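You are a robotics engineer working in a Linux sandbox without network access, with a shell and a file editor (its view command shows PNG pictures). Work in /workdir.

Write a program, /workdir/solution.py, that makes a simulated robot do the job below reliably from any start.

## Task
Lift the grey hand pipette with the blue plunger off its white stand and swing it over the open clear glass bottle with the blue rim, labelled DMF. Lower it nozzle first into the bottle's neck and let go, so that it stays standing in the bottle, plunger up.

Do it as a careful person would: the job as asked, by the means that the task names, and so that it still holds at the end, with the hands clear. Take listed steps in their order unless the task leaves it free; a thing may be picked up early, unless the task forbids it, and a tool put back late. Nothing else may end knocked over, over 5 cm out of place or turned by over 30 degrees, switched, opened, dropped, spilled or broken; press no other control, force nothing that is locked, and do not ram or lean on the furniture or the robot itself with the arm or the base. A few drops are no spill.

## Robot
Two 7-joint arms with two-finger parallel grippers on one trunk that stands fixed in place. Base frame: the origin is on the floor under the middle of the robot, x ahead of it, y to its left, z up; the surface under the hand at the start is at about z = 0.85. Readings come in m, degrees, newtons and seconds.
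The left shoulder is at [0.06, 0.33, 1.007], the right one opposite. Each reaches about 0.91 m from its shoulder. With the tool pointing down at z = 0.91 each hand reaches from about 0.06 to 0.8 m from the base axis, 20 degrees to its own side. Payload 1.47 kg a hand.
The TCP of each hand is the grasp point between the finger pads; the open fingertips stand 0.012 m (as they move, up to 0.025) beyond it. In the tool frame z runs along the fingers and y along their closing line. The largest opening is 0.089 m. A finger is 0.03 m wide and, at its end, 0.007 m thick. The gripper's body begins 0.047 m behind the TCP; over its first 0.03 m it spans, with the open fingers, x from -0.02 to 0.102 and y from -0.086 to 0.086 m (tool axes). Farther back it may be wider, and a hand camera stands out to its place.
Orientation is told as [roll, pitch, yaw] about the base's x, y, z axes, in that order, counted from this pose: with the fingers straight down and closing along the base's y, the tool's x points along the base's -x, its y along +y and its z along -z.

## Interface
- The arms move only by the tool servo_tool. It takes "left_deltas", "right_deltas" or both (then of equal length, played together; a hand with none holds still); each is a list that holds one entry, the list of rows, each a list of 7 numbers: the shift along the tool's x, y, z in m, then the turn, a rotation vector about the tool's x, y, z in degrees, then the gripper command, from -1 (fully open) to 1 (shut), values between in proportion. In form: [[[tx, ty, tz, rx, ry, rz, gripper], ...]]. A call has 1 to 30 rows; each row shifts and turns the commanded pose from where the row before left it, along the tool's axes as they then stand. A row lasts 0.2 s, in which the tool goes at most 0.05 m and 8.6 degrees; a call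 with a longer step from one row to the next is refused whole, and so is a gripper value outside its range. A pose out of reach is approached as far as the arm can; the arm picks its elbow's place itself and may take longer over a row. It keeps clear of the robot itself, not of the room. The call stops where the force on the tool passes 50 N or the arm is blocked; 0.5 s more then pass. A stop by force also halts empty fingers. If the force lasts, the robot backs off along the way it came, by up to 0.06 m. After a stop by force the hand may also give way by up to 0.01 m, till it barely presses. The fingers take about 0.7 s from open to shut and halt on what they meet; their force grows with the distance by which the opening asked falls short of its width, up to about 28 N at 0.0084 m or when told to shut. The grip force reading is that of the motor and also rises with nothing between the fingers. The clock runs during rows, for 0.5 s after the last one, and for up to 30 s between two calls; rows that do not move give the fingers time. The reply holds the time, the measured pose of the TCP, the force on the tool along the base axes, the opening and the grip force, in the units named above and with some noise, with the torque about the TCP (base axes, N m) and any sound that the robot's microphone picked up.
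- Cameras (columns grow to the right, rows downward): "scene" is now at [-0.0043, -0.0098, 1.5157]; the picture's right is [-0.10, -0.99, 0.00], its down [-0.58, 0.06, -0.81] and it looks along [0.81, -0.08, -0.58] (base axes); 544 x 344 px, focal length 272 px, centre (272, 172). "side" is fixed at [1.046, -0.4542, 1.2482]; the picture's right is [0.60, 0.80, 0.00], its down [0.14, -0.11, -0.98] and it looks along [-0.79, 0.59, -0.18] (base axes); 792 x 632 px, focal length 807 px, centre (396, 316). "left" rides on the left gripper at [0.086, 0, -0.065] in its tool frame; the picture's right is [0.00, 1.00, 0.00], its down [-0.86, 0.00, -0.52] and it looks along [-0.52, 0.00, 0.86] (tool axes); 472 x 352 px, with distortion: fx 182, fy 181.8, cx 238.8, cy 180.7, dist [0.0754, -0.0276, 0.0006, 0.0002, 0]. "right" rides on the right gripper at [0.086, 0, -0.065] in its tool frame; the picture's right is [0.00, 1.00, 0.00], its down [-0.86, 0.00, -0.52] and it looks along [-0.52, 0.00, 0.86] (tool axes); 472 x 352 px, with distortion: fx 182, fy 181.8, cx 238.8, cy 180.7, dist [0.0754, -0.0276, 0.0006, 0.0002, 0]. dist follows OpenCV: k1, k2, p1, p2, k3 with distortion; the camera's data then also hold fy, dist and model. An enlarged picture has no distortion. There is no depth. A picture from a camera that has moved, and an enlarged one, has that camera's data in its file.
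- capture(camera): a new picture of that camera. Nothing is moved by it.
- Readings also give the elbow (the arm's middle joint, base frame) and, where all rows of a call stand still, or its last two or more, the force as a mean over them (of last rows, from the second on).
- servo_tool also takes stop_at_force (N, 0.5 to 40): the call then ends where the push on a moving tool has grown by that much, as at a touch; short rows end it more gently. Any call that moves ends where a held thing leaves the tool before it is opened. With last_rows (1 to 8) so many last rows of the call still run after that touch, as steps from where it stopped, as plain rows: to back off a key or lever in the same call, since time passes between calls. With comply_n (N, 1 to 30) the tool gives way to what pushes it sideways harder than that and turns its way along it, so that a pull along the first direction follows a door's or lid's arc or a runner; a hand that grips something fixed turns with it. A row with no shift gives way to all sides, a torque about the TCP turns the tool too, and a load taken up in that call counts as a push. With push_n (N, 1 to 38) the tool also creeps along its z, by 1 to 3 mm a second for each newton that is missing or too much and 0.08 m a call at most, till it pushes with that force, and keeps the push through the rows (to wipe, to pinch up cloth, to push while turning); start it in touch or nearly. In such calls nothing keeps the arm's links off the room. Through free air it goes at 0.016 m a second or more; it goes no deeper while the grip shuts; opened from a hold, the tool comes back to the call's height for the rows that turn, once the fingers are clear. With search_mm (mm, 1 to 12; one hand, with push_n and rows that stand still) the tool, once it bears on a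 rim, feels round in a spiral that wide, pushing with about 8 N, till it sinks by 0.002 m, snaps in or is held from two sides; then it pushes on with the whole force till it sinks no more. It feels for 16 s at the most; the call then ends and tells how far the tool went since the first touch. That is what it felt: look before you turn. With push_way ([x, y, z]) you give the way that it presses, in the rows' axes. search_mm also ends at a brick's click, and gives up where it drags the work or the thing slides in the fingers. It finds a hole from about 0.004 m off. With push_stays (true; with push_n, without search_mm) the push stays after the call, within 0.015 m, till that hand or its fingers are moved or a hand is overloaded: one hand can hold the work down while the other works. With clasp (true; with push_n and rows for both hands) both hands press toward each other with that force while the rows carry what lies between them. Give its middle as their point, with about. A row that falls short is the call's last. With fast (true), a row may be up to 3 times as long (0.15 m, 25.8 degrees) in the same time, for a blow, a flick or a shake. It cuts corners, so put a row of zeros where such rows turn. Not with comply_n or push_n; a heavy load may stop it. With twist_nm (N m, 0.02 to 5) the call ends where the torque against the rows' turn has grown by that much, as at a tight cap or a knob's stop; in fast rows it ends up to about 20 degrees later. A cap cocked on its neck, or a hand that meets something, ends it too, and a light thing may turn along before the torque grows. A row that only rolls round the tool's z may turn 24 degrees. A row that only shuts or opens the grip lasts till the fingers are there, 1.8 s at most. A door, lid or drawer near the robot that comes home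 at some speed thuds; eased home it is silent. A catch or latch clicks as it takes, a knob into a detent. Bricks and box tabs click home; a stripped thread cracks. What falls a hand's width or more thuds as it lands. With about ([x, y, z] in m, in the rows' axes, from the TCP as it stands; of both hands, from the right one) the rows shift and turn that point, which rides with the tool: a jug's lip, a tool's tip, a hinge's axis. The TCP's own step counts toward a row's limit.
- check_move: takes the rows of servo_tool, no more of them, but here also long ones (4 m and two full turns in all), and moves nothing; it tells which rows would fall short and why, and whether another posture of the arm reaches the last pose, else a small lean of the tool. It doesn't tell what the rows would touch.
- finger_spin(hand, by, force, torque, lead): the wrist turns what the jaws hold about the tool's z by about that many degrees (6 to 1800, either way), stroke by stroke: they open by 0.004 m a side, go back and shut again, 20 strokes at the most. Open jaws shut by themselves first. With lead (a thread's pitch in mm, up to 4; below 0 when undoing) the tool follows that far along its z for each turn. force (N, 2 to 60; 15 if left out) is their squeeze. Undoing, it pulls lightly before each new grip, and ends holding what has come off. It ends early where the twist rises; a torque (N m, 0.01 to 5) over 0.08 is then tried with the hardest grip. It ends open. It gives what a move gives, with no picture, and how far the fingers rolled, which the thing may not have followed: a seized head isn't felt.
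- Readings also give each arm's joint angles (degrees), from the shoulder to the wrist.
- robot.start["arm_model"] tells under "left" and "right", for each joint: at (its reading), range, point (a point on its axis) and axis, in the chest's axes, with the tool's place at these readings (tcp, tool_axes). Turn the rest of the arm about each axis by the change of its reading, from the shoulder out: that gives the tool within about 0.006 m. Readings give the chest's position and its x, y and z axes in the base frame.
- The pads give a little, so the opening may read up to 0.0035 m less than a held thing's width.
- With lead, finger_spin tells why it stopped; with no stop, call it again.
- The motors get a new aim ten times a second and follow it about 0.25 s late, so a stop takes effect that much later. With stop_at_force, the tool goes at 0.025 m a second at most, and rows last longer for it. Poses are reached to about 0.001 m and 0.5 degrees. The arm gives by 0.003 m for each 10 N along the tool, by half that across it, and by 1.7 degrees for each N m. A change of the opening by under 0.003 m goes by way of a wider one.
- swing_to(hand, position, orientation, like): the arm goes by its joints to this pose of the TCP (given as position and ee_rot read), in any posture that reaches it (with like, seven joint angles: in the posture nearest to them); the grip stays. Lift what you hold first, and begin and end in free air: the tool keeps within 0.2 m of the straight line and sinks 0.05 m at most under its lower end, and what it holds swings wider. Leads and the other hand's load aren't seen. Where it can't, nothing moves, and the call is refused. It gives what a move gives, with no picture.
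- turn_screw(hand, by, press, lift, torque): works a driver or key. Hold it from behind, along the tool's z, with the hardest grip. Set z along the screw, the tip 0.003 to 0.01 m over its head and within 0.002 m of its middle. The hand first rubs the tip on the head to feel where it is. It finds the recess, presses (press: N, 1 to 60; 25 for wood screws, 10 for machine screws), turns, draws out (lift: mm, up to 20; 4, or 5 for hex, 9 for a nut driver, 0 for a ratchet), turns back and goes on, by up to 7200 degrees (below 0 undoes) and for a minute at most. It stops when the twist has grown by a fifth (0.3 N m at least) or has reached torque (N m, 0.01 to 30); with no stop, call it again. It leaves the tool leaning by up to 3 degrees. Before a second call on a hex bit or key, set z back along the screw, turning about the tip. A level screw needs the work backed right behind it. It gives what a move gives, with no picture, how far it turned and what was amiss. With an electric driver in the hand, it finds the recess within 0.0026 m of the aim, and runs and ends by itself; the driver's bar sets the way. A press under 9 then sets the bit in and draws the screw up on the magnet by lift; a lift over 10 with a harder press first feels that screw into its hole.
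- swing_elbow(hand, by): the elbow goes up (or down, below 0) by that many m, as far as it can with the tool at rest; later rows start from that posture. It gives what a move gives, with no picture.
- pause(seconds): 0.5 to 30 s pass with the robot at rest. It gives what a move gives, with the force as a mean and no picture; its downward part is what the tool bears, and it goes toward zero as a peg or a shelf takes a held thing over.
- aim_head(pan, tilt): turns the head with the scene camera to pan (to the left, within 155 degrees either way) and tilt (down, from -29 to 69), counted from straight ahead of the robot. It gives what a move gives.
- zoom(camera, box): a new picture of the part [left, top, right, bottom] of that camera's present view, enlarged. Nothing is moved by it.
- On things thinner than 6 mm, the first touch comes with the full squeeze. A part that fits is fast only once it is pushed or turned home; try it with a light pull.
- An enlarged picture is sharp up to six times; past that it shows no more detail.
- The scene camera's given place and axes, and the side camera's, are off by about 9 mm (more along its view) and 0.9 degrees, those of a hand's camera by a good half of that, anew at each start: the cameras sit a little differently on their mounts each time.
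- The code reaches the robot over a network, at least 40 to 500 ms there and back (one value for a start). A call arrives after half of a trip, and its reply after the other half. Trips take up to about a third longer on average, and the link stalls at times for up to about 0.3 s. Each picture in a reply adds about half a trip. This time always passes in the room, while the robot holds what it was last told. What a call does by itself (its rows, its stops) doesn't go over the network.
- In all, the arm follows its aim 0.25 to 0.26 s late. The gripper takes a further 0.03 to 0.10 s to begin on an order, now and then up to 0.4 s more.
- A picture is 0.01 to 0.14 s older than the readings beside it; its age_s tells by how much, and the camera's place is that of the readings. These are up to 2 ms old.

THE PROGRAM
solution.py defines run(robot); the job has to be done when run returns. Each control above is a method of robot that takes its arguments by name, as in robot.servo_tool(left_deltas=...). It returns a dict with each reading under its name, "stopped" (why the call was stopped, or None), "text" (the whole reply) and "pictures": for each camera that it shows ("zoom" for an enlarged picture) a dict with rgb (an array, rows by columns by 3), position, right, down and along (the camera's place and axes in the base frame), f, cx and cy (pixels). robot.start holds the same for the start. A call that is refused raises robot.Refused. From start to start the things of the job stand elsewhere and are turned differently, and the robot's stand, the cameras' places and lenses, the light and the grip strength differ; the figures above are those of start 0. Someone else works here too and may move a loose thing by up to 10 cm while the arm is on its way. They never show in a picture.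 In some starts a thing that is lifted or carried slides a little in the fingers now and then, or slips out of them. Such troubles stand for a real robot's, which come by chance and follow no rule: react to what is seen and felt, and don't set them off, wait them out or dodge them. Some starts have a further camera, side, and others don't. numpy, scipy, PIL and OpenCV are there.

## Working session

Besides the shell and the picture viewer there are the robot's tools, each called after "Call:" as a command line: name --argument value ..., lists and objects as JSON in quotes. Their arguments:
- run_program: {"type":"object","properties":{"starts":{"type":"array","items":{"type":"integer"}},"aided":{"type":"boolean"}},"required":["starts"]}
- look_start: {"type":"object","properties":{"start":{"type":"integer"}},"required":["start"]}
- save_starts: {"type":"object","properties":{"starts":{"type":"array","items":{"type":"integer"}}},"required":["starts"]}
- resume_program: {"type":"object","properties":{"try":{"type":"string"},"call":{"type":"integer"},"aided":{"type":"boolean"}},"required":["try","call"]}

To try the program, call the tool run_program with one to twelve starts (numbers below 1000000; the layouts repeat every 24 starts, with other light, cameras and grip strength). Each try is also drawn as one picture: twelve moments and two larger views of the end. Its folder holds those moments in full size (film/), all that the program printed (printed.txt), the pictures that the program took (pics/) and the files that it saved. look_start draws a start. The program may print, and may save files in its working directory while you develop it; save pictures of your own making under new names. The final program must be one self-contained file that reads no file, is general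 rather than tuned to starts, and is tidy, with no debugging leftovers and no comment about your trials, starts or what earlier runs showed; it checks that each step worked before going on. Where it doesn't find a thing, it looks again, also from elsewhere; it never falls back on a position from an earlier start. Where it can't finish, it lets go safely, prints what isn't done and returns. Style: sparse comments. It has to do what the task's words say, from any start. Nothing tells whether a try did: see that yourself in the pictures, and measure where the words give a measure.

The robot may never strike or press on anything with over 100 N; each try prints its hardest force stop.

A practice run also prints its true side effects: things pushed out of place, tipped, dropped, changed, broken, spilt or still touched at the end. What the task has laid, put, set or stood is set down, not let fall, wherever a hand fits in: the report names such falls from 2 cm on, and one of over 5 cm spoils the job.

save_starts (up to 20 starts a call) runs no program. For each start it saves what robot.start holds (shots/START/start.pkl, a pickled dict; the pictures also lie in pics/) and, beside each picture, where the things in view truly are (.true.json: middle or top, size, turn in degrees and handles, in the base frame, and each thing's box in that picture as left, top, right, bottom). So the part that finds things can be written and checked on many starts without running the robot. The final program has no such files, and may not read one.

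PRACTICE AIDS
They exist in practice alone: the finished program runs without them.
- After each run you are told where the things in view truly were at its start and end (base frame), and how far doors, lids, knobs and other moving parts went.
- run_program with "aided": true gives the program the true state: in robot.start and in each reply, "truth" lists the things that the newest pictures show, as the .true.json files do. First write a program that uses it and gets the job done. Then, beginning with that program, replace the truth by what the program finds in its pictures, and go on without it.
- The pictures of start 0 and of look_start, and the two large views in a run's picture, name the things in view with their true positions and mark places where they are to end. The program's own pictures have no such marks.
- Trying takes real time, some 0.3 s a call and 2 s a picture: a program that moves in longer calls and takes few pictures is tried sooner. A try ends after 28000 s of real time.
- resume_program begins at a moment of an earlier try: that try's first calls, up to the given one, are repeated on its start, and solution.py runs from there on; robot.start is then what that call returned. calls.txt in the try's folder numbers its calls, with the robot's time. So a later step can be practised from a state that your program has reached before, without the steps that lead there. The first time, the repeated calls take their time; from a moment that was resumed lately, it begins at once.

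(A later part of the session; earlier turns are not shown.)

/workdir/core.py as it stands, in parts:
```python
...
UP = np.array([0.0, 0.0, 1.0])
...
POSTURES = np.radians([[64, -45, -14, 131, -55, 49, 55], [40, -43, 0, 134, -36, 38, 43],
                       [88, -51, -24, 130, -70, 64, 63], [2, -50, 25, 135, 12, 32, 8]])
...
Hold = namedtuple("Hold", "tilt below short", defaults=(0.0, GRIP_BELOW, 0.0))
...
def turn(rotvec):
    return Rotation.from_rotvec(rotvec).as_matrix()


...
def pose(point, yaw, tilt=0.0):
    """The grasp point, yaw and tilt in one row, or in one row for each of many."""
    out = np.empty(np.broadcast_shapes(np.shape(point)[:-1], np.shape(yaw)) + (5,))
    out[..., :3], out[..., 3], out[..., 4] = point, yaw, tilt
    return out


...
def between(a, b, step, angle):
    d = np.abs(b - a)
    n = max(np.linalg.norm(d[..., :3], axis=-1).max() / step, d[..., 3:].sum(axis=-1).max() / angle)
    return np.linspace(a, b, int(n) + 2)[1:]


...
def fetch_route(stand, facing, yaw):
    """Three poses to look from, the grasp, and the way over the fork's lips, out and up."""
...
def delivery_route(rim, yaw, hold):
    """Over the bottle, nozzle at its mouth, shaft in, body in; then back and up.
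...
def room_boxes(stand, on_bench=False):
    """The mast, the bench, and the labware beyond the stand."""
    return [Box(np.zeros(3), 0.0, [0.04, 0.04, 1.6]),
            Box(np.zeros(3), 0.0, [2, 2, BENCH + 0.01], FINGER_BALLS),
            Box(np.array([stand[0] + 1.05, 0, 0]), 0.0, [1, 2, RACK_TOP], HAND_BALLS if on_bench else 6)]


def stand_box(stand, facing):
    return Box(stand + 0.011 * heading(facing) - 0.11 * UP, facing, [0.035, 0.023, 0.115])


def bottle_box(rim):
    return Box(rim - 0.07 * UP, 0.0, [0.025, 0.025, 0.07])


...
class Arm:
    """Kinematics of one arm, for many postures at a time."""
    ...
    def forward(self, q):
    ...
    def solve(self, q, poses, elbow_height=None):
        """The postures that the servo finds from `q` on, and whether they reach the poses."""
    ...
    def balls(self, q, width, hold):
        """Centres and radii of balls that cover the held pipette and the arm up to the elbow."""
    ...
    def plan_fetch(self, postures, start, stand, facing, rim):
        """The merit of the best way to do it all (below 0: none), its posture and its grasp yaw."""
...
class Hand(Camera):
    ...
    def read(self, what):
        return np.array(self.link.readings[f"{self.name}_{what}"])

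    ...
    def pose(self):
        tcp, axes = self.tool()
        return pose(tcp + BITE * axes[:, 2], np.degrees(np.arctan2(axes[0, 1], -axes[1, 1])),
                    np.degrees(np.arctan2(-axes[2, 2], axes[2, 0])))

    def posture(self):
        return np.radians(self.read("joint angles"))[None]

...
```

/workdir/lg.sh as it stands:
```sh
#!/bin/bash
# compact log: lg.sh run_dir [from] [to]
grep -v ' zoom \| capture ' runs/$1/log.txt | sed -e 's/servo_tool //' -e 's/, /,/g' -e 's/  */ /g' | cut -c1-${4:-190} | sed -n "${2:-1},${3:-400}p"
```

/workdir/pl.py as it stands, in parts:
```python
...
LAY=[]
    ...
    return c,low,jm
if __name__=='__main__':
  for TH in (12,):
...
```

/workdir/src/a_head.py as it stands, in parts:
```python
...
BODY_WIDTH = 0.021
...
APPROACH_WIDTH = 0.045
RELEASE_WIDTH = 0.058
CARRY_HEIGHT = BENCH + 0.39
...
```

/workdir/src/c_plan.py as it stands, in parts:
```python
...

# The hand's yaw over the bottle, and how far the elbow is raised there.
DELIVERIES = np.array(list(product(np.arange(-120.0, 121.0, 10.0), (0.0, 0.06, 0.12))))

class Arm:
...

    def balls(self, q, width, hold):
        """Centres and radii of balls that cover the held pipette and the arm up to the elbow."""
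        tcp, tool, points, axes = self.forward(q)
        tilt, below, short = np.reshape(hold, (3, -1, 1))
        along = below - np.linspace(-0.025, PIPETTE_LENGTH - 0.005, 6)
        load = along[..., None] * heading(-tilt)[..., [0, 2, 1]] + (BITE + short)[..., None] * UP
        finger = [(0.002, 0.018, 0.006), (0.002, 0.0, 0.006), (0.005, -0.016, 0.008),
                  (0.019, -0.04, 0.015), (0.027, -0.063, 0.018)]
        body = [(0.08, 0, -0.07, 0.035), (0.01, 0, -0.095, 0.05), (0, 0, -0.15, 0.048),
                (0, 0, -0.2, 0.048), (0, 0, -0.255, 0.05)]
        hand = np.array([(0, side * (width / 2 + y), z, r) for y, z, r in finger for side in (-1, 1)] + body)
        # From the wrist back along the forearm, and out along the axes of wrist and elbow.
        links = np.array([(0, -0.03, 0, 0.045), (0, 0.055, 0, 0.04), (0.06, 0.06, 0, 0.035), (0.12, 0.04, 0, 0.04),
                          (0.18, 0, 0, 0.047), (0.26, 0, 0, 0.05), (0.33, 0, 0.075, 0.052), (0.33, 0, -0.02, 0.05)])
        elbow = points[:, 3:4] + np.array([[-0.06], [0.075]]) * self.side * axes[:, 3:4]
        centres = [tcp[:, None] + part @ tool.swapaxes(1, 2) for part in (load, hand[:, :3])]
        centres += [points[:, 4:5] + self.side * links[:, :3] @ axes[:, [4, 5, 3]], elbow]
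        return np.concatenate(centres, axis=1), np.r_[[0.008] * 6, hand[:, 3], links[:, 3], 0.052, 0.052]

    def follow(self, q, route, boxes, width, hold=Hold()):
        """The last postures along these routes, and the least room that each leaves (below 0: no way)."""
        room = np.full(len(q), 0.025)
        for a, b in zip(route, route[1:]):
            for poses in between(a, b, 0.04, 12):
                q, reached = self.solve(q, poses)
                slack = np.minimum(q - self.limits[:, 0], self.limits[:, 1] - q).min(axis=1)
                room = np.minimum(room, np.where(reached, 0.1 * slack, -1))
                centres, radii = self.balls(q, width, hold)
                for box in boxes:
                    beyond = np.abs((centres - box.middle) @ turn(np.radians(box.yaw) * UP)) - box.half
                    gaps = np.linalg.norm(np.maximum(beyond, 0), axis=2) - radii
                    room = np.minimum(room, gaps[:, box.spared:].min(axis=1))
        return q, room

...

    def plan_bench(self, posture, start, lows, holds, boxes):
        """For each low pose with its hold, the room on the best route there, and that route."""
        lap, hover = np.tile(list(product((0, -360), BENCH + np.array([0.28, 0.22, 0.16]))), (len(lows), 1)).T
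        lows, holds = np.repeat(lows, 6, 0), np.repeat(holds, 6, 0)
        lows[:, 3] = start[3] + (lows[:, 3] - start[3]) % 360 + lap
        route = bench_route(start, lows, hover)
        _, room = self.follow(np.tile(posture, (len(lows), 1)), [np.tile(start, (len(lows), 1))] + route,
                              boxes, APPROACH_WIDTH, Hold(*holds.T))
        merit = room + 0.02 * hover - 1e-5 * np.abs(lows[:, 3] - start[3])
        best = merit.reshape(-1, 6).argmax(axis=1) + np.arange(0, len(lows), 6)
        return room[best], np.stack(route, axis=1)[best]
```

```bash
cd /workdir && cat > dp.py <<'EOF'
from core import *
from pl import LAY,st
import sys
np.set_printoptions(precision=3,suppress=True,linewidth=200)
A={h:Arm(st,h) for h in('left','right')}
def fol(self,q,route,boxes,width,hold=Hold()):
    R=np.full((len(q),2+len(boxes)),.05);W=np.zeros((len(q),2+len(boxes)),int)
    for a,b in zip(route,route[1:]):
        for poses in between(a,b,.04,12):
            q,ok=self.solve(q,poses)
            sl=np.minimum(q-self.limits[:,0],self.limits[:,1]-q)
            c,r=self.balls(q,width,hold)
            v=[np.where(ok,1,-1.),.1*sl.min(1)];w=[0*ok,sl.argmin(1)+1]
            for m,y,h,sp in boxes:
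                d=np.linalg.norm(np.maximum(np.abs((c-m)@turn(np.radians(y)*UP))-h,0),axis=2)-r
                v.append(d[:,sp:].min(1));w.append(sp+d[:,sp:].argmin(1))
            v=np.array(v).T;w=np.array(w).T;W=np.where(v<R,w,W);R=np.minimum(R,v)
    return q,R,W
if __name__=='__main__':
  n=int(sys.argv[1]);S,B=LAY[n];S=np.r_[S,1.0645];B=np.r_[B,.992]
  for h,s in(('left',1),('right',-1)):
    a=A[h]
    for P in POSTURES[[0,3]]:
        gy=0.
        route=[pose([.43,.1*s,1.25],-15.*s,30.)[None]]+fetch_route(S,0.,np.array([gy]))
        q,R,W=fol(a,P[None],route,room_boxes(S)+[bottle_box(B)],.045)
        print(h,np.degrees(P[0]),'fetch',R[0],W[0],np.degrees(q[0]).round())
        y,lift=np.array(list(product(np.arange(-90,-30,10.)*s,(0,.12)))).T
        r=delivery_route(B,y,Hold());bx=room_boxes(S)+[stand_box(S,0.)]
        q,R0,W=fol(a,q.repeat(len(y),0),[route[-1].repeat(len(y),0),r[0]],bx,.058)
        q,ok=a.solve(q,r[0],a.forward(q)[2][:,3,2]+lift)
        q,R,W=fol(a,q,r[:5],bx,.058)
        for k in range(len(y)): print('   ',y[k],lift[k],int(ok[k]),R0[k].min().round(3),R[k],W[k],np.degrees(q[k]).round(),a.forward(q[k:k+1])[2][0,3])
EOF
python dp.py 4
```

```text
left 64.0 fetch [0.05 0.05 0.05 0.05 0.05 0.05] [0 0 0 0 0 0] [  58.    4.    7.  107. -107.   70.  116.]
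    -90.0 0.0 1 -0.141 [ 0.05  -0.153  0.05   0.05   0.011  0.001] [ 0  5  0  0 18 13] [  25.   39.  -12.   83. -263.   77.  240.] [0.268 0.246 1.203]
    -90.0 0.12 0 -0.141 [ 0.05  -0.15   0.05   0.05   0.011  0.001] [ 0  5  0  0 18 13] [  27.   39.  -15.   83. -261.   78.  240.] [0.266 0.241 1.203]
    -80.0 0.0 1 -0.133 [ 0.05  -0.141  0.05   0.05   0.011 -0.007] [ 0  5  0  0 18 13] [  26.   30.   -9.   96. -256.   64.  235.] [0.235 0.252 1.235]
    -80.0 0.12 0 -0.133 [ 0.05  -0.139  0.05   0.05   0.011 -0.007] [ 0  5  0  0 18 13] [  30.   30.  -13.   96. -255.   66.  235.] [0.233 0.245 1.234]
    -70.0 0.0 1 -0.121 [ 0.05  -0.123  0.05   0.05   0.011 -0.013] [ 0  5  0  0 18 15] [  28.   24.   -5.  104. -246.   52.  228.] [0.209 0.256 1.254]
    -70.0 0.12 0 -0.121 [ 0.05  -0.123  0.05   0.05   0.011 -0.013] [ 0  5  0  0 18 15] [  28.   24.   -5.  104. -246.   52.  228.] [0.209 0.256 1.254]
    -60.0 0.0 1 -0.102 [ 0.05  -0.098  0.05   0.05   0.011 -0.018] [ 0  5  0  0 17 15] [  29.   20.   -0.  108. -231.   41.  218.] [0.19  0.259 1.266]
    -60.0 0.12 0 -0.102 [ 0.05  -0.097  0.05   0.05   0.011 -0.018] [ 0  5  0  0 17 15] [  33.   20.   -5.  109. -231.   42.  219.] [0.186 0.252 1.266]
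    -50.0 0.0 1 -0.071 [ 0.05  -0.065  0.05   0.05   0.011 -0.018] [ 0  5  0  0 17 15] [  31.   18.    3.  110. -211.   33.  204.] [0.178 0.257 1.271]
    -50.0 0.12 0 -0.071 [ 0.05  -0.065  0.05   0.05   0.011 -0.018] [ 0  5  0  0 17 15] [  39.   18.   -6.  110. -211.   34.  206.] [0.171 0.247 1.271]
    -40.0 0.0 1 -0.022 [ 0.05  -0.02   0.05   0.05   0.012 -0.025] [ 0  5  0  0 17 17] [  35.   17.    2.  109. -186.   29.  185.] [0.17  0.25  1.272]
    -40.0 0.12 0 -0.022 [ 0.05  -0.021  0.05   0.05   0.012 -0.025] [ 0  7  0  0 17 17] [  39.   17.   -2.  109. -187.   29.  186.] [0.167 0.246 1.272]
left 2.0 fetch [ 0.05   0.031 -0.052 -0.002  0.05   0.05 ] [ 0  2 27 29  0  0] [-54. -78.  72. 114.   8.  10.  62.]
    -90.0 0.0 0 -1.0 [-1.    -0.023  0.05   0.05  -0.017 -0.008] [ 0  3  0  0 21 11] [-165.  -72.  180.   33.  -94.  -73.   77.] [0.346 0.256 1.047]
    -90.0 0.12 0 -1.0 [-1.    -0.025  0.05   0.05  -0.009 -0.008] [ 0  3  0  0 21 11] [-167.  -83.  174.   10.  -91.  -74.   88.] [0.351 0.267 0.992]
    -80.0 0.0 0 -1.0 [-1.    -0.029  0.05   0.05  -0.01  -0.015] [ 0  3  0  0 21 13] [-167.  -86.  182.    3. -101.  -67.   95.] [0.348 0.261 0.977]
    -80.0 0.12 0 -1.0 [-1.    -0.021  0.05   0.05  -0.01  -0.015] [ 0  3  0  0 21 13] [-167.  -86.  180.    3. -100.  -67.   95.] [0.348 0.262 0.977]
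    -70.0 0.0 1 -0.05 [ 0.05   0.023  0.05   0.05  -0.023 -0.013] [ 0  6  0  0 21 15] [-134.  -62.  125.   78.  -44.  -82.   67.] [0.28  0.163 1.119]
    -70.0 0.12 0 -0.05 [ 0.05  -0.029  0.05   0.05  -0.041 -0.013] [ 0  3  0  0 21 15] [-169.  -47.  186.   84.  -75.  -56.   46.] [0.306 0.278 1.167]
    -60.0 0.0 1 -0.05 [ 0.05   0.034  0.05   0.05  -0.022 -0.018] [ 0  6  0  0 21 15] [-122.  -56.  122.   96.  -37.  -76.   62.] [0.235 0.135 1.148]
    -60.0 0.12 0 -0.05 [ 0.05  -0.027  0.05   0.05  -0.002 -0.018] [ 0  3  0  0 22 15] [-164.  -38.  185.  102.  -54.  -52.   29.] [0.273 0.265 1.205]
    -50.0 0.0 1 -0.051 [ 0.05   0.047  0.05   0.05   0.011 -0.018] [ 0  6  0  0 17 15] [-110.  -53.  117.  108.  -28.  -68.   58.] [0.189 0.112 1.164]
    -50.0 0.12 0 -0.051 [ 0.05  -0.004  0.05   0.05   0.008 -0.018] [ 0  3  0  0 22 15] [-149.  -33.  174.  113.  -31.  -53.   20.] [0.237 0.23  1.225]
    -40.0 0.0 1 -0.052 [ 0.05   0.05   0.034  0.05   0.012 -0.025] [ 0  0 29  0 17 17] [-98. -54. 112. 115. -18. -58.  57.] [0.142 0.091 1.165]
    -40.0 0.12 0 -0.052 [ 0.05  -0.013  0.05   0.05   0.012 -0.025] [ 0  3  0  0 17 17] [-146.  -30.  181.  119.   -6.  -51.    2.] [0.219 0.22  1.234]
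right 64.0 fetch [0.05 0.02 0.05 0.05 0.05 0.05] [0 4 0 0 0 0] [  38.  -34.    1.  141. -119.   45.  123.]
    90.0 0.0 0 -1.0 [-1.    -0.175  0.05   0.028  0.012 -0.   ] [ 0  5  0 27 18 10] [ 171. -100.   -2.   35. -273.  -99.  114.] [ 0.354 -0.376  1.009]
    90.0 0.12 0 -1.0 [-1.    -0.17   0.05   0.05   0.009  0.001] [ 0  5  0  0 18 10] [ 170.  -88.   -6.   11. -271.  -98.  101.] [ 0.347 -0.376  1.069]
    80.0 0.0 0 -1.0 [-1.    -0.175  0.05  -0.014  0.011  0.007] [ 0  5  0 27 18 12] [ 168. -109.   -3.   55. -273.  -94.  126.] [ 0.348 -0.388  0.962]
    80.0 0.12 0 -1.0 [-1.    -0.183  0.05  -0.007  0.011  0.007] [ 0  5  0 27 18 12] [ 171. -109.    2.   55. -278.  -96.  125.] [ 0.35  -0.38   0.962]
    70.0 0.0 1 -1.0 [ 0.05  -0.132  0.05  -0.049  0.011 -0.004] [ 0  5  0 27 18 12] [ 140. -111.  -46.   83. -248.  -63.  139.] [ 0.303 -0.488  0.938]
    70.0 0.12 1 -1.0 [ 0.05   0.05   0.05   0.05  -0.035 -0.004] [ 0  0  0  0 21 12] [ 138.  -57. -132.   81. -125.  -56.   61.] [ 0.283 -0.479  1.136]
    60.0 0.0 1 -1.0 [ 0.05  -0.211  0.05   0.05   0.011 -0.014] [ 0  5  0  0 17 12] [ 103.  -54.  -89.  125. -296.   19.  232.] [ 0.166 -0.549  1.179]
    60.0 0.12 0 -1.0 [ 0.05  -0.158  0.05   0.05   0.011 -0.014] [ 0  5  0  0 17 12] [ 121.  -17. -121.  123. -266.   54.  224.] [ 0.156 -0.403  1.279]
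    50.0 0.0 1 -0.148 [ 0.05  -0.145  0.05   0.05   0.011 -0.016] [ 0  5  0  0 17 14] [ 102.  -45.  -87.  127. -258.   17.  205.] [ 0.153 -0.52   1.216]
    50.0 0.12 0 -0.148 [ 0.05  -0.123  0.05   0.05   0.011 -0.016] [ 0  5  0  0 17 14] [   4.    3.   -4.  131. -246.   57.  221.] [ 0.128 -0.329  1.297]
    40.0 0.0 1 -0.097 [-1.    -0.093  0.05   0.05   0.012 -0.018] [ 0  5  0  0 17 14] [ 106.   13. -103.  137. -228.   56.  221.] [ 0.094 -0.265  1.296]
    40.0 0.12 0 -0.097 [ 0.05  -0.095  0.05   0.05   0.012 -0.018] [ 0  5  0  0 17 14] [   8.   -2.   -1.  136. -229.   47.  213.] [ 0.103 -0.326  1.302]
right 2.0 fetch [ 0.05   0.005 -0.052  0.05   0.05   0.05 ] [ 0  4 27  0  0  0] [-40. -62.  59. 151.  10. -23.  40.]
    90.0 0.0 0 -1.0 [-1.    -0.005  0.05   0.05  -0.024 -0.002] [ 0  6  0  0 21 10] [ -7.  71.  -7.  36. -93. -98.  72.] [ 0.351 -0.373  1.054]
    90.0 0.12 0 -1.0 [-1.    -0.005  0.05   0.05  -0.011 -0.003] [ 0  6  0  0 21 10] [ -9.  82.  -7.  14. -91. -98.  83.] [ 0.353 -0.38   0.998]
    80.0 0.0 0 -1.0 [-1.     0.011  0.05   0.05  -0.032  0.007] [ 0  6  0  0 21 12] [-11.  61.  -2.  55. -96. -89.  64.] [ 0.337 -0.383  1.103]
    80.0 0.12 0 -1.0 [-1.     0.007  0.05   0.05  -0.032  0.007] [ 0  6  0  0 21 12] [ -8.  61.  -8.  55. -92. -91.  64.] [ 0.338 -0.375  1.102]
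    70.0 0.0 1 0.024 [ 0.05   0.05   0.05   0.05  -0.04  -0.004] [ 0  0  0  0 21 12] [ -33.   51.   31.   83. -111.  -64.   54.] [ 0.289 -0.447  1.157]
    70.0 0.12 0 0.024 [ 0.05   0.031  0.05   0.05  -0.043 -0.004] [ 0  6  0  0 21 12] [-16.  46.   6.  84. -94. -76.  50.] [ 0.3   -0.395  1.172]
    60.0 0.0 1 0.017 [ 0.05   0.05   0.05   0.05   0.004 -0.014] [ 0  0  0  0 21 12] [-41.  42.  37. 105. -96. -54.  39.] [ 0.252 -0.457  1.196]
    60.0 0.12 0 0.017 [ 0.05   0.04   0.05   0.05   0.002 -0.014] [ 0  6  0  0 21 12] [-16.  36.   5. 105. -83. -70.  39.] [ 0.268 -0.385  1.213]
    50.0 0.0 1 0.009 [ 0.05   0.05   0.05   0.05   0.01  -0.016] [ 0  0  0  0 22 14] [-46.  35.  42. 123. -74. -50.  20.] [ 0.223 -0.449  1.226]
    50.0 0.12 0 0.009 [ 0.05   0.043  0.05   0.05   0.01  -0.016] [ 0  6  0  0 22 14] [ -8.  28.  -2. 121. -67. -68.  30.] [ 0.241 -0.357  1.242]
    40.0 0.0 1 0.002 [ 0.05   0.05   0.05   0.05   0.012 -0.018] [ 0  0  0  0 17 14] [-48.  29.  49. 137. -48. -51.   1.] [ 0.204 -0.433  1.246]
    40.0 0.12 0 0.002 [ 0.05   0.05   0.05   0.05   0.012 -0.018] [ 0  0  0  0 17 14] [ -6.  21.   2. 134. -50. -64.  19.] [ 0.214 -0.344  1.262]
```

```bash
cd /workdir && cat > /tmp/pp.py <<'EOF'
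import sys; sys.path.insert(0,'/workdir')
from core import *
import core
from pl import LAY,st
from multiprocessing import Pool
A=[Arm(st,h) for h in('left','right')]
P=np.degrees(POSTURES[:4]); P=np.vstack([P,P*[1,1,1,1,1,-1,1]+[0,0,0,0,180,0,-180]])
P[7,4]-=360*(P[7,4]>180)
def f(n):
    S,B=LAY[n];o=f'{n:2d} '
    for a,s in zip(A,(1,-1)):
        for p in P:
            m,_,y=a.plan_fetch(np.radians(p)[None],pose([.43,.1*s,1.25],-15.*s,30.),np.r_[S,1.0645],0.,np.r_[B,.992])
            o+=' %3d'%(m*1e3) if m>0 else '   .'
        o+=' |'
    return o
print(P, np.degrees(A[0].limits).T)
print('\n'.join(Pool(8).map(f,range(24))))
EOF
nproc; OMP_NUM_THREADS=1 python /tmp/pp.py
```

```text
2
[[  64.  -45.  -14.  131.  -55.   49.   55.]
 [  40.  -43.    0.  134.  -36.   38.   43.]
 [  88.  -51.  -24.  130.  -70.   64.   63.]
 [   2.  -50.   25.  135.   12.   32.    8.]
 [  64.  -45.  -14.  131.  125.  -49. -125.]
 [  40.  -43.    0.  134.  144.  -38. -137.]
 [  88.  -51.  -24.  130.  110.  -64. -117.]
 [   2.  -50.   25.  135. -168.  -32. -172.]] [[-175. -116. -175.   -3. -175.  -95. -175.]
 [ 175.  118.  175.  170.  175.  178.  175.]]
 0   48  46  47   .  41   .  34   . |  47  36  47   .   .   .   .   . |
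 1   62  62  63   .  55   .  48   . |  61  50  61   .  40   .  55   . |
 2   48  48  47   .   .   .   .   . |   .   .   .   .   .   .   .   . |
 3   48  48  48   .  42  28   .   . |  47  46  47   .   .   .  36   . |
 4    .   .   .   .   .   .   .   . |   .   .   .   .   .   .  33   . |
 5   49  50  48   .  33  38   .   . |  44  40  43   .   .   .  37   . |
 6    .   .   .   .  41  27  33   . |  47  46  47   .   .   .  25   . |
 7   63  63  62   .  44  61   .   . |  62  60  61   .  45   .  60   . |
 8   48  48  48   .   .  39   .   . |  47  47  47   .   .   .   .   . |
 9   47  47  41   .  42  28   .   . |  47  47  47   .   .   .  29   . |
10   48  48  48   .  47  39   .   . |  47  47  47   .  33   .  45   . |
11   48  48  47   .   .   .   .   . |  41  42  40   .   .   .   .   . |
12   48  48  47   .   .   .   .   . |  41  42  40   .   .   .   .   . |
13    .   .   .   .   .   .   .   . |   .   .   .   .   .   .   .   . |
14   48  47  48   .  40   .  33   . |  47  36  47   .  26   .  41   . |
15   48  48  47   .  30  34   .   . |  41  42  40   .   .   .  35   . |
16   47  47  29   .   .  27   .   . |  40  42  39   .   .   .  27   . |
17    .   .   .   .   .   .   .   . |  46  45  46   .   .   .  29   . |
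18    .  41   .   .  41  28   .   . |  47   .  47   .   .   .   .   . |
19   43  43   .   .  47  39   .   . |  47  47  47   .   .   .   .   . |
20   48  48  47   .  42  29   .   . |  47  47  47   .   .   .  36   . |
21   48  48  47   .  31  35   .   . |  41  42  41   .   .   .  35   . |
22   48  48  48   .  41  28   .   . |  47  47  47   .   .   .  36   . |
23   48  48  48   .   .   .   .   . |   .   .   .   .   .   .   .   . |
```

```bash
cd /workdir && cat > /tmp/d2.py <<'EOF'
import sys; sys.path.insert(0,'/workdir')
from dp import *
n=int(sys.argv[1]);S,B=LAY[n];S=np.r_[S,1.0645];B=np.r_[B,.992]
for h,s,Ps,ys in(('left',1,[[64,-45,-14,131,125,-49,-125],[88,-51,-24,130,110,-64,-117],[40,-43,0,134,144,-38,-137]],[-80,-90,-100,-110]),('right',-1,[[64,-45,-14,131,125,-49,-125],[88,-51,-24,130,110,-64,-117]],[60,70,80])):
    a=A[h]
    for P in np.radians(Ps):
        route=[pose([.43,.1*s,1.25],-15.*s,30.)[None]]+fetch_route(S,0.,np.array([-18.*s]))
        q,R,W=fol(a,P[None],route,room_boxes(S)+[bottle_box(B)],.045)
        print(h,np.degrees(P[0]),'fetch',R[0],W[0],np.degrees(q[0]).round())
        y,lift=np.array(list(product(np.array(ys,float),(0,.05)))).T
        r=delivery_route(B,y,Hold());bx=room_boxes(S)+[stand_box(S,0.)]
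        q,R0,W0=fol(a,q.repeat(len(y),0),[route[-1].repeat(len(y),0),r[0]],bx,.05)
        q,ok=a.solve(q,r[0],a.forward(q)[2][:,3,2]+lift)
        q,R,W=fol(a,q,r[:5],bx,.05)
        for k in range(len(y)): print('   ',y[k],lift[k],int(ok[k]),R0[k].min().round(3),W0[k][R0[k].argmin()],R[k],W[k],np.degrees(q[k]).round(),a.forward(q[k:k+1])[2][0,3])
EOF
python /tmp/d2.py 4
```

```text
left 64.0 fetch [0.05  0.034 0.036 0.039 0.05  0.05 ] [ 0  6 29 22  0  0] [ 70.  17.  -3. 105.  59. -60. -46.]
    -80.0 0.0 0 -1.0 0 [-1.     0.01   0.05   0.05  -0.011 -0.015] [ 0  4  0  0 21 13] [  13.   86.    2.    3. -101.  -67.   95.] [0.348 0.261 0.977]
    -80.0 0.05 0 -1.0 0 [-1.     0.05   0.05   0.05  -0.024 -0.015] [ 0  0  0  0 21 13] [ 10.  63.   7.  51. -94. -63.  68.] [0.34  0.274 1.093]
    -90.0 0.0 0 -1.0 0 [-1.     0.037  0.05   0.05  -0.016 -0.008] [ 0  6  0  0 21 11] [ 15.  73.  -1.  31. -94. -74.  77.] [0.346 0.256 1.043]
    -90.0 0.05 0 -1.0 0 [-1.     0.038  0.05   0.05  -0.017 -0.008] [ 0  6  0  0 21 11] [ 14.  72.   0.  33. -94. -73.  76.] [0.346 0.256 1.048]
    -100.0 0.0 0 -1.0 0 [-1.     0.026  0.05   0.05  -0.016 -0.008] [ 0  6  0  0 21  5] [ 16.  74.  -1.  30. -93. -80.  77.] [0.345 0.249 1.038]
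    -100.0 0.05 0 -1.0 0 [-1.     0.028  0.05   0.05  -0.021 -0.008] [ 0  6  0  0 21  5] [ 16.  69.  -1.  40. -93. -79.  72.] [0.341 0.251 1.063]
    -110.0 0.0 0 -1.0 0 [-1.     0.014  0.05   0.05  -0.014 -0.008] [ 0  6  0  0 21  5] [ 17.  73.   0.  30. -93. -87.  76.] [0.344 0.245 1.041]
    -110.0 0.05 0 -1.0 0 [-1.     0.014  0.05   0.05  -0.014 -0.008] [ 0  6  0  0 21  5] [ 17.  70.   0.  36. -94. -87.  73.] [0.341 0.246 1.058]
left 88.0 fetch [ 0.05   0.05  -0.009  0.046  0.05   0.05 ] [ 0  0 29 22  0  0] [ 99.  20. -39. 107.  63. -52. -39.]
    -80.0 0.0 0 -1.0 0 [-1.     0.01   0.05   0.05  -0.01  -0.015] [ 0  4  0  0 21 13] [  13.   86.    2.    3. -101.  -67.   95.] [0.348 0.261 0.977]
    -80.0 0.05 0 -1.0 0 [-1.     0.05   0.05   0.05  -0.023 -0.015] [ 0  0  0  0 21 13] [ 10.  63.   7.  51. -94. -63.  68.] [0.34  0.274 1.093]
    -90.0 0.0 0 -1.0 0 [-1.     0.037  0.05   0.05  -0.016 -0.008] [ 0  6  0  0 21 11] [ 15.  74.  -2.  30. -93. -74.  78.] [0.347 0.257 1.04 ]
    -90.0 0.05 0 -1.0 0 [-1.     0.038  0.05   0.05  -0.031 -0.008] [ 0  6  0  0 21 11] [ 14.  67.  -3.  43. -89. -73.  71.] [0.343 0.264 1.072]
    -100.0 0.0 0 -1.0 0 [-1.     0.026  0.05   0.05  -0.021 -0.008] [ 0  6  0  0 21  5] [ 15.  75.  -5.  27. -90. -80.  78.] [0.348 0.257 1.031]
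    -100.0 0.05 0 -1.0 0 [-1.     0.027  0.05   0.05  -0.019 -0.008] [ 0  6  0  0 21  5] [ 16.  70.  -0.  38. -94. -79.  73.] [0.342 0.25  1.061]
    -110.0 0.0 0 -1.0 0 [-1.     0.015  0.05   0.05  -0.016 -0.008] [ 0  6  0  0 21  5] [ 17.  74.  -1.  29. -93. -87.  77.] [0.344 0.245 1.037]
    -110.0 0.05 0 -1.0 0 [-1.     0.014  0.05   0.05  -0.014 -0.008] [ 0  6  0  0 21  5] [ 17.  70.   0.  36. -94. -87.  73.] [0.341 0.246 1.058]
left 40.0 fetch [0.05  0.016 0.05  0.035 0.05  0.05 ] [ 0  6  0 22  0  0] [ 39.  20.  33. 104.  55. -67. -54.]
    -80.0 0.0 0 -1.0 0 [-1.     0.01   0.05   0.05  -0.01  -0.015] [ 0  4  0  0 21 13] [  13.   86.    2.    3. -101.  -67.   95.] [0.348 0.261 0.977]
    -80.0 0.05 0 -1.0 0 [-1.     0.05   0.05   0.05  -0.024 -0.015] [ 0  0  0  0 21 13] [ 10.  63.   7.  51. -94. -63.  68.] [0.34  0.274 1.093]
    -90.0 0.0 0 -1.0 0 [-1.     0.038  0.05   0.05  -0.017 -0.008] [ 0  6  0  0 21 11] [ 14.  72.   0.  33. -94. -73.  76.] [0.345 0.256 1.049]
    -90.0 0.05 0 -1.0 0 [-1.     0.024  0.05   0.05  -0.008 -0.008] [ 0  4  0  0 21 11] [ 14.  83.  -5.  11. -92. -74.  88.] [0.35  0.265 0.992]
    -100.0 0.0 0 -1.0 0 [-1.     0.026  0.05   0.05  -0.015 -0.008] [ 0  6  0  0 21  5] [ 16.  72.   0.  32. -95. -80.  76.] [0.344 0.247 1.045]
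    -100.0 0.05 0 -1.0 0 [-1.     0.029  0.05   0.05  -0.022 -0.008] [ 0  6  0  0 21  5] [ 16.  69.  -1.  40. -93. -79.  71.] [0.341 0.252 1.065]
    -110.0 0.0 0 -1.0 0 [-1.     0.014  0.05   0.05  -0.012 -0.008] [ 0  6  0  0 21  5] [ 17.  72.   1.  33. -95. -87.  75.] [0.342 0.244 1.048]
    -110.0 0.05 0 -1.0 0 [-1.     0.016  0.05   0.05  -0.015 -0.008] [ 0  6  0  0 21  5] [ 17.  70.   1.  38. -95. -86.  73.] [0.341 0.246 1.061]
right 64.0 fetch [ 0.05  -0.004  0.05   0.047  0.05   0.05 ] [ 0  4  0 21  0  0] [ 58. -22. -15. 150.  32. -54. -30.]
    60.0 0.0 1 0.029 5 [ 0.05   0.05   0.05   0.05  -0.005 -0.01 ] [ 0  0  0  0 21 12] [ 124.  -55. -121.  103. -115.  -40.   47.] [ 0.241 -0.516  1.153]
    60.0 0.05 0 0.029 5 [ 0.05  -0.015  0.05   0.05   0.    -0.01 ] [ 0  3  0  0 21 12] [ 171.  -36. -184.  104.  -80.  -74.   40.] [ 0.272 -0.367  1.213]
    70.0 0.0 1 -1.0 0 [ 0.05   0.05   0.05   0.05  -0.033 -0.001] [ 0  0  0  0 21 12] [ 136.  -59. -128.   81. -129.  -54.   63.] [ 0.282 -0.486  1.129]
    70.0 0.05 0 -1.0 0 [ 0.05  -0.017  0.05   0.05  -0.043 -0.001] [ 0  3  0  0 21 12] [ 171.  -46. -185.   84.  -89.  -81.   50.] [ 0.304 -0.373  1.172]
    80.0 0.0 0 -1.0 0 [-1.    -0.012  0.05   0.05  -0.032  0.01 ] [ 0  3  0  0 21 12] [ 169.  -61. -182.   55.  -97.  -88.   64.] [ 0.337 -0.384  1.103]
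    80.0 0.05 0 -1.0 0 [-1.    -0.008  0.05   0.047  0.001  0.01 ] [ 0  3  0 30 21 12] [ 169.  -89. -179.   -2.  -99.  -91.   93.] [ 0.349 -0.385  0.962]
right 88.0 fetch [ 0.05  -0.001  0.05   0.043  0.05   0.05 ] [ 0  4  0 21  0  0] [ 95. -30. -41. 148.  38. -63. -49.]
    60.0 0.0 1 0.029 5 [ 0.05   0.049  0.05   0.041  0.011 -0.01 ] [ 0  2  0 30 17 12] [103. -83. -90. 131. -22.   7. -63.] [ 0.179 -0.601  1.044]
    60.0 0.05 1 0.029 5 [ 0.05   0.05   0.05   0.05   0.011 -0.01 ] [ 0  0  0  0 17 12] [ 103.  -72.  -87.  130.   25.    7. -100.] [ 0.174 -0.588  1.103]
    70.0 0.0 1 0.029 5 [ 0.05   0.038  0.05   0.012  0.011 -0.001] [ 0  2  0 30 18 12] [106. -90. -87. 120. -23.  26. -67.] [ 0.193 -0.596  1.01 ]
    70.0 0.05 1 0.029 5 [ 0.05   0.05   0.05   0.05   0.011 -0.001] [ 0  0  0  0 18 12] [106. -77. -89. 120.   5.  24. -87.] [ 0.189 -0.59   1.072]
    80.0 0.0 1 0.029 5 [ 0.05   0.034  0.05  -0.004 -0.003  0.01 ] [ 0  2  0 27 22 12] [112. -94. -84. 107. -21.  44. -71.] [ 0.22  -0.581  0.993]
    80.0 0.05 1 0.029 5 [0.05  0.05  0.05  0.05  0.011 0.01 ] [ 0  0  0  0 18 12] [112. -81. -90. 107.   0.  41. -85.] [ 0.215 -0.579  1.055]
```

```bash
cd /workdir && ./lg.sh 010_start13 | grep -v find | tail -24 | cut -c1-150; ./lg.sh 010_start1012 | grep -v find | tail -16| cut -c1-150; python /tmp/d2.py 13 | tail -14
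```

```text
25 t=39.2 l [0.5378,-0.1215,1.0289] [0.2,74.9,-179.6] q[16,24,48,109,-107,69,121] F[0.3,-0.5,0.1] w0.0447 0.0 
26 t=40.7 l [0.5389,-0.1208,1.0287] [0.2,74.9,179.9] q[16,24,48,109,-107,68,121] F[-0.9,0.4,0.1] w0.0447 0.0 
28 t=43.3 l [0.5389,-0.1207,1.0287] [0.2,74.9,179.8] q[16,24,48,109,-107,68,121] F[0.0,-0.6,0.1] w0.0208 28.0 
29 t=44.9 l [0.5377,-0.1198,1.0337] [0.1,74.9,-179.7] q[16,24,48,109,-106,69,120] F[-0.6,-0.1,-1.5] w0.0208 27.5 
 # hold 15.001 0.039 -0.0
31 t=47.8 l [0.4862,-0.1201,1.0459] [0.2,74.9,-179.6] q[17,17,51,114,-101,71,121] F[0.1,-1.5,-1.9] w0.0208 27.8 
32 t=50.4 l [0.4829,-0.1214,1.2459] [-0.1,75.4,179.6] q[14,5,52,97,-82,65,94] F[-1.6,0.3,-1.4] w0.0208 28.3 
 # hold 15.218 0.039 -0.001
 # delivery 0.017 -70.0 0.06
35 t=55.8 l [0.6719,-0.1034,1.2429] [-0.2,74.6,110.1] q[-20,65,97,74,-45,30,-22] F[-0.7,-0.1,-1.2] w0.0208 28.2 
 # delivery 0.034 -90.0 0.06
37 t=58.8 l [0.6795,-0.1016,1.2415] [0.6,74.8,90.4] q[-2,71,105,40,-32,63,-51] F[-0.4,-0.2,-0.2] w0.0208 27.8 
 # delivery 0.034 -90.0 0.06
39 t=62.1 swing_elbow l [0.679,-0.1009,1.2432] [0.2,74.8,90.0] q[8,47,30,39,48,66,-74] F[0.1,-0.2,-1.1] w0.0208 28.3 
 # hold 15.249 0.039 -0.0
41 t=64.9 l [0.6785,-0.1012,1.1691] [0.5,74.8,90.3] q[2,43,34,58,53,59,-87] F[0.5,0.4,-1.6] w0.0208 28.1 
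 # hold 15.209 0.039 -0.001
44 t=70.7 l [0.6767,-0.1023,1.0957] [-0.4,74.7,89.7] q[0,44,36,69,57,54,-98] F[0.2,-0.7,-0.3] w0.0208 28.0 
46 t=75.9 l [0.6752,-0.1016,1.0182] [-0.4,74.7,89.7] q[-2,48,37,74,60,50,-107] F[0.2,0.1,-1.2] w0.0208 28.4 
47 t=77.7 l [0.6751,-0.1017,1.018] [-0.4,74.7,89.7] q[-2,48,37,74,60,50,-107] F[0.8,0.5,-0.9] w0.0244 0.1 
48 t=79.5 l [0.6751,-0.1017,1.0181] [-0.4,74.7,89.7] q[-2,48,37,74,60,50,-107] F[0.7,0.7,-0.2] w0.0576 0.1 
49 t=81.8 l [0.678,-0.0427,1.0285] [-0.4,74.7,89.7] q[-9,44,37,79,60,56,-108] F[0.7,-0.9,-0.4] w0.0576 0.1 
50 t=84.6 l [0.6811,-0.0411,1.2415] [0.6,74.7,90.7] q[-2,41,35,51,50,68,-80] F[-0.1,0.2,0.2] w0.0576 0.1 
51 t=86.2 l [0.6769,-0.0462,1.2429] [0.4,75.1,90.1] q[-2,40,35,51,50,68,-80] F[-0.2,0.5,-0.3] w0.0576 0.0 
35 t=35.0 r [0.4846,-0.1165,1.0479] [0.0,74.9,162.0] q[65,-15,-14,143,-93,67,125] F[0.2,-0.3,-0.2] w0.0209 27.2 
36 t=37.2 r [0.4839,-0.1171,1.2424] [-0.4,75.3,161.7] q[66,-25,-11,125,-82,73,96] F[-0.5,0.1,-1.1] w0.0209 28.0 
 # hold 15.46 0.039 0.001
 # delivery 0.029 90.0 0.12
39 t=42.8 r [0.6606,-0.1441,1.2427] [-0.4,74.5,-90.7] q[141,-80,-60,67,-32,74,-50] F[0.0,-0.1,-1.3] w0.0209 27.1 
 # delivery 0.03 90.0 0.12
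41 t=44.9 swing_elbow r [0.6613,-0.145,1.2425] [-0.4,74.4,-90.3] q[136,-47,-103,66,25,73,-77] F[-0.8,-0.7,-1.3] w0.0209 28.1 
 # hold 15.445 0.039 0.002
43 t=47.0 r [0.6578,-0.1436,1.1726] [-0.1,74.5,-90.3] q[130,-48,-102,80,28,66,-86] F[-0.3,-0.1,-0.7] w0.0209 27.9 
 # hold 15.354 0.038 0.002
46 t=51.6 r [0.6576,-0.1438,1.0959] [-0.1,74.5,-90.3] q[128,-52,-104,88,27,61,-93] F[0.0,0.0,-0.6] w0.0209 28.2 
48 t=56.0 r [0.6582,-0.144,1.0147] [0.3,75.0,-89.5] q[129,-58,-108,93,26,57,-101] F[0.0,0.7,-0.6] w0.0209 28.4 
49 t=57.3 r [0.6582,-0.144,1.0146] [0.3,75.0,-89.5] q[129,-58,-108,93,26,57,-101] F[0.5,-0.6,-1.1] w0.0244 0.1 
50 t=58.7 r [0.6582,-0.144,1.0146] [0.3,75.0,-89.5] q[129,-58,-108,93,26,57,-101] F[-0.2,-0.1,-0.5] w0.0575 0.0 
51 t=60.9 r [0.6573,-0.2024,1.0335] [0.4,74.4,-89.5] q[124,-57,-108,89,24,64,-99] F[0.6,-0.5,0.2] w0.0575 0.1 
52 t=63.1 r [0.6573,-0.2016,1.2431] [0.1,74.5,-89.9] q[131,-48,-104,64,26,79,-79] F[-0.1,1.2,0.3] w0.0575 0.1 
right 64.0 fetch [ 0.05  -0.004  0.05   0.047  0.05   0.05 ] [ 0  4  0 21  0  0] [ 58. -22. -15. 150.  32. -54. -30.]
    60.0 0.0 1 -1.0 0 [ 0.05   0.05   0.05   0.05  -0.024 -0.015] [ 0  0  0  0 21 14] [ 130.  -55. -125.   99. -112.  -40.   46.] [ 0.258 -0.497  1.153]
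    60.0 0.05 0 -1.0 0 [ 0.05  -0.015  0.05   0.05  -0.021 -0.015] [ 0  3  0  0 21 14] [ 173.  -38. -183.  100.  -78.  -72.   42.] [ 0.281 -0.359  1.204]
    70.0 0.0 1 0.029 5 [ 0.05   0.041  0.05   0.05  -0.031 -0.002] [ 0  1  0  0 21 14] [ 142.  -60. -132.   75. -127.  -55.   64.] [ 0.299 -0.465  1.123]
    70.0 0.05 0 0.029 5 [ 0.05  -0.018  0.05   0.05  -0.04  -0.002] [ 0  3  0  0 21 14] [ 173.  -49. -185.   78.  -87.  -80.   53.] [ 0.314 -0.364  1.158]
    80.0 0.0 0 -1.0 0 [-1.    -0.009  0.05   0.05  -0.017  0.012] [ 0  3  0  0 21 14] [ 170.  -69. -179.   38.  -98.  -87.   73.] [ 0.349 -0.378  1.062]
    80.0 0.05 0 -1.0 0 [-1.    -0.006  0.05   0.05  -0.017  0.012] [ 0  3  0  0 21 14] [ 170.  -69. -177.   38. -100.  -86.   73.] [ 0.348 -0.379  1.062]
right 88.0 fetch [ 0.05  -0.001  0.05   0.043  0.05   0.05 ] [ 0  4  0 21  0  0] [ 95. -30. -41. 148.  38. -63. -49.]
    60.0 0.0 1 0.029 5 [ 0.05   0.049  0.05   0.04   0.011 -0.015] [ 0  2  0 30 18 14] [109. -83. -91. 127. -25.   6. -60.] [ 0.203 -0.589  1.042]
    60.0 0.05 1 0.029 5 [ 0.05   0.05   0.05   0.05   0.011 -0.015] [ 0  0  0  0 18 14] [109. -72. -88. 127.  24.   6. -99.] [ 0.198 -0.577  1.1  ]
    70.0 0.0 1 0.029 5 [ 0.05   0.038  0.05   0.009  0.011 -0.002] [ 0  2  0 30 18 14] [111. -91. -87. 116. -25.  25. -65.] [ 0.216 -0.584  1.006]
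    70.0 0.05 1 0.029 5 [ 0.05   0.05   0.05   0.05   0.011 -0.002] [ 0  0  0  0 18 14] [111. -78. -90. 117.   3.  23. -85.] [ 0.211 -0.579  1.068]
    80.0 0.0 1 0.029 5 [ 0.05   0.033  0.05  -0.008 -0.022  0.012] [ 0  2  0 27 22 14] [117. -95. -83. 103. -23.  43. -70.] [ 0.241 -0.566  0.99 ]
    80.0 0.05 1 0.029 5 [ 0.05   0.05   0.05   0.05  -0.002  0.012] [ 0  0  0  0 22 14] [116. -81. -90. 103.  -1.  40. -85.] [ 0.236 -0.566  1.053]
```

```bash
cd /workdir && python - <<'EOF'
def sub(f,a,b):
    s=open(f).read(); assert s.count(a)==1,(f,a,s.count(a)); open(f,'w').write(s.replace(a,b))
f='src/c_plan.py'
s=open(f).read()
a=s.index('    def follow('); b=s.index('    def plan_bench')
s=s[:a]+'''    def follow(self, q, route, boxes, width, hold=Hold(), room=0.025):
        """The last postures along these routes, and the least room that each leaves (below 0: no way)."""
        q, room, holds = q.copy(), room + np.zeros(len(q)), np.broadcast_to(hold, (len(q), 3))
        route = [np.broadcast_to(poses, (len(q), 5)) for poses in route]
        for poses in np.vstack([between(a, b, 0.04, 12) for a, b in zip(route, route[1:])]):
            live = room > 0
            if not live.any():
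                break
            q[live], reached = self.solve(q[live], poses[live])
            slack = np.minimum(q[live] - self.limits[:, 0], self.limits[:, 1] - q[live]).min(axis=1)
            gaps = [room[live], np.where(reached, 0.1 * slack, -1)]
            centres, radii = self.balls(q[live], width, holds[live])
            for box in boxes:
                beyond = np.abs((centres - box.middle) @ turn(np.radians(box.yaw) * UP)) - box.half
                gaps.append((np.linalg.norm(np.maximum(beyond, 0), axis=2) - radii)[:, box.spared:].min(axis=1))
            room[live] = np.min(gaps, axis=0)
        return q, room

    def swing_elbow(self, q, poses, by, room):
        """The postures with the elbow raised so far, and the room, which is -1 where it cannot be."""
        q, room, live = q.copy(), room.copy(), (by != 0) & (room > 0)
        if live.any():
            q[live], reached = self.solve(q[live], poses[live], self.forward(q[live])[2][:, 3, 2] + by[live])
            room[live] = np.where(reached, room[live], -1)
        return q, room

    def rate_deliveries(self, q, starts, boxes, rim, hold=Hold(), room=(0.025,)):
        """For each posture, the merit of each of the DELIVERIES (below 0: no way)."""
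        yaw, dip, lift = np.tile(DELIVERIES, (len(q), 1)).T
        q, starts, room = (np.repeat(each, len(DELIVERIES), 0) for each in (q, starts, room))
        route = delivery_route(rim, yaw, hold)
        q, room = self.swing_elbow(q, starts, -dip, room)
        q, room = self.follow(q, [starts, route[0]], boxes, BODY_WIDTH, hold, room)
        q, room = self.swing_elbow(q, route[0], lift, room)
        q, room = self.follow(q, route, boxes, RELEASE_WIDTH, hold, room)
        merit = room + 0.02 - 2e-5 * np.abs(yaw - starts[:, 3]) - 0.04 * (dip + lift)
        return np.where(room > 0.003, merit, -1).reshape(-1, len(DELIVERIES))

    def plan_fetch(self, postures, start, stand, facing, rim):
        """The merit of the best way to do it all (below 0: none), its posture and its grasp yaw."""
        q, yaw = postures.repeat(3, 0), np.tile(facing + np.array([-18.0, 0.0, 18.0]), len(postures))
        route = [start] + fetch_route(stand, facing, yaw)
        q, room = self.follow(q, route, room_boxes(stand) + [bottle_box(rim)], APPROACH_WIDTH)
        merits = self.rate_deliveries(q, route[-1], room_boxes(stand) + [stand_box(stand, facing)], rim, room=room)
        choice = (merits[:, ~DELIVERIES[:, 1:].any(axis=1)] > 0).sum(axis=1)
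        merit = merits.max(axis=1) + 2e-4 * choice + room - 5e-5 * np.abs(yaw - facing)
        best = merit.argmax()
        return merit[best], postures[best // 3], yaw[best]

'''+s[b:]
open(f,'w').write(s)
sub(f,'''# The hand's yaw over the bottle, and how far the elbow is raised there.
DELIVERIES = np.array(list(product(np.arange(-120.0, 121.0, 10.0), (0.0, 0.06, 0.12))))''','''# The hand's yaw over the bottle, how far the elbow dips for the way there, and how far it is then raised.
DELIVERIES = np.array(list(product(np.arange(-120.0, 121.0, 10.0), (0.0, 0.08, 0.16), (0.0, 0.06, 0.12, 0.18))))''')
sub(f,'''        tilt, below, short = np.reshape(hold, (3, -1, 1))
''','''        tilt, below, short = holds.T[..., None]
''')
sub(f,'def balls(self, q, width, hold):','def balls(self, q, width, holds):')
sub(f,'''        _, room = self.follow(np.tile(posture, (len(lows), 1)), [np.tile(start, (len(lows), 1))] + route,
                              boxes, APPROACH_WIDTH, Hold(*holds.T))''','''        _, room = self.follow(posture.repeat(len(lows), 0), [start] + route, boxes, APPROACH_WIDTH, holds)''')
sub('src/a_head.py','RELEASE_WIDTH = 0.058','RELEASE_WIDTH = 0.052')
EOF
./build.sh
cat > /tmp/pp.py <<'EOF'
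import sys; sys.path.insert(0,'/workdir')
from core import *
import core,time
from pl import LAY,st
from multiprocessing import Pool
A=[Arm(st,h) for h in('left','right')]
P=np.degrees(POSTURES)
def f(n):
    S,B=LAY[n];o=f'{n:2d} ';S=np.r_[S,1.0645];B=np.r_[B,.992];t=time.time()
    for a,s in zip(A,(1,-1)):
        for p in P:
            s0=pose([.43,.1*s,1.25],-15.*s,30.)
            m,_,y=a.plan_fetch(np.radians(p)[None],s0,S,0.,B)
            if m<0: o+=' '*19+'.';continue
            r=fetch_route(S,0.,y);q,_=a.follow(np.radians(p)[None],[s0]+r,[],.045)
            M=a.rate_deliveries(q,r[-1][None],room_boxes(S)+[stand_box(S,0.)],B)[0]
            o+=' %3d:%3d %4d,%2d,%2d '%(m*1e3,y,*(DELIVERIES[M.argmax()]*[1,100,100]))
        o+=' |'
    return o+' %.1f'%(time.time()-t)
print('\n'.join(Pool(2).map(f,[int(a) for a in sys.argv[1:]])))
EOF
OMP_NUM_THREADS=1 python /tmp/pp.py 4 13 17 6 2 16 18 19
```

```text
 4                    .                   .                   .                   . |                   .                   .                   .                   . | 2.8
13                    .                   .                   .                   . |                   .                   .                   .                   . | 2.3
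17                    .                   .                   .                   . |  54:-18  -60, 0, 0   53:-18  -60, 0, 0   54:-18  -60, 0, 0                    . | 2.2
 6   45: 18  -30, 8, 0   45: 18  -30, 8, 0   46:  0  -30, 8, 0                    . |  55:  0  -40, 0, 0   54:-18  -40, 0, 0   55:  0  -40, 0, 0                    . | 4.3
 2   56:  0    0, 0, 0   56:  0    0, 0, 0   55:-18    0, 0, 0                    . |                   .                   .                   .                   . | 2.5
16   55:  0  -30, 0, 0   55:  0  -30, 0, 0   37:  0  -30, 0, 0                    . |  48:-18  -40, 0, 0   50:-18  -40, 0, 0   47:-18  -40, 0, 0                    . | 3.3
18   50: 18  -40, 8, 0   51:  0  -40, 8, 0   50:-18  -30, 8, 0                    . |  55:-18  -30, 0, 0   49:-18  -20, 0, 0   55:-18  -30, 0, 0                    . | 3.0
19   54:  0  -20, 0, 0   54:  0  -20, 0, 0   50:-18  -20, 8, 0                    . |  55:-18  -30, 0, 0   55:-18  -30, 0, 0   55:-18  -30, 0, 0                    . | 3.6
```

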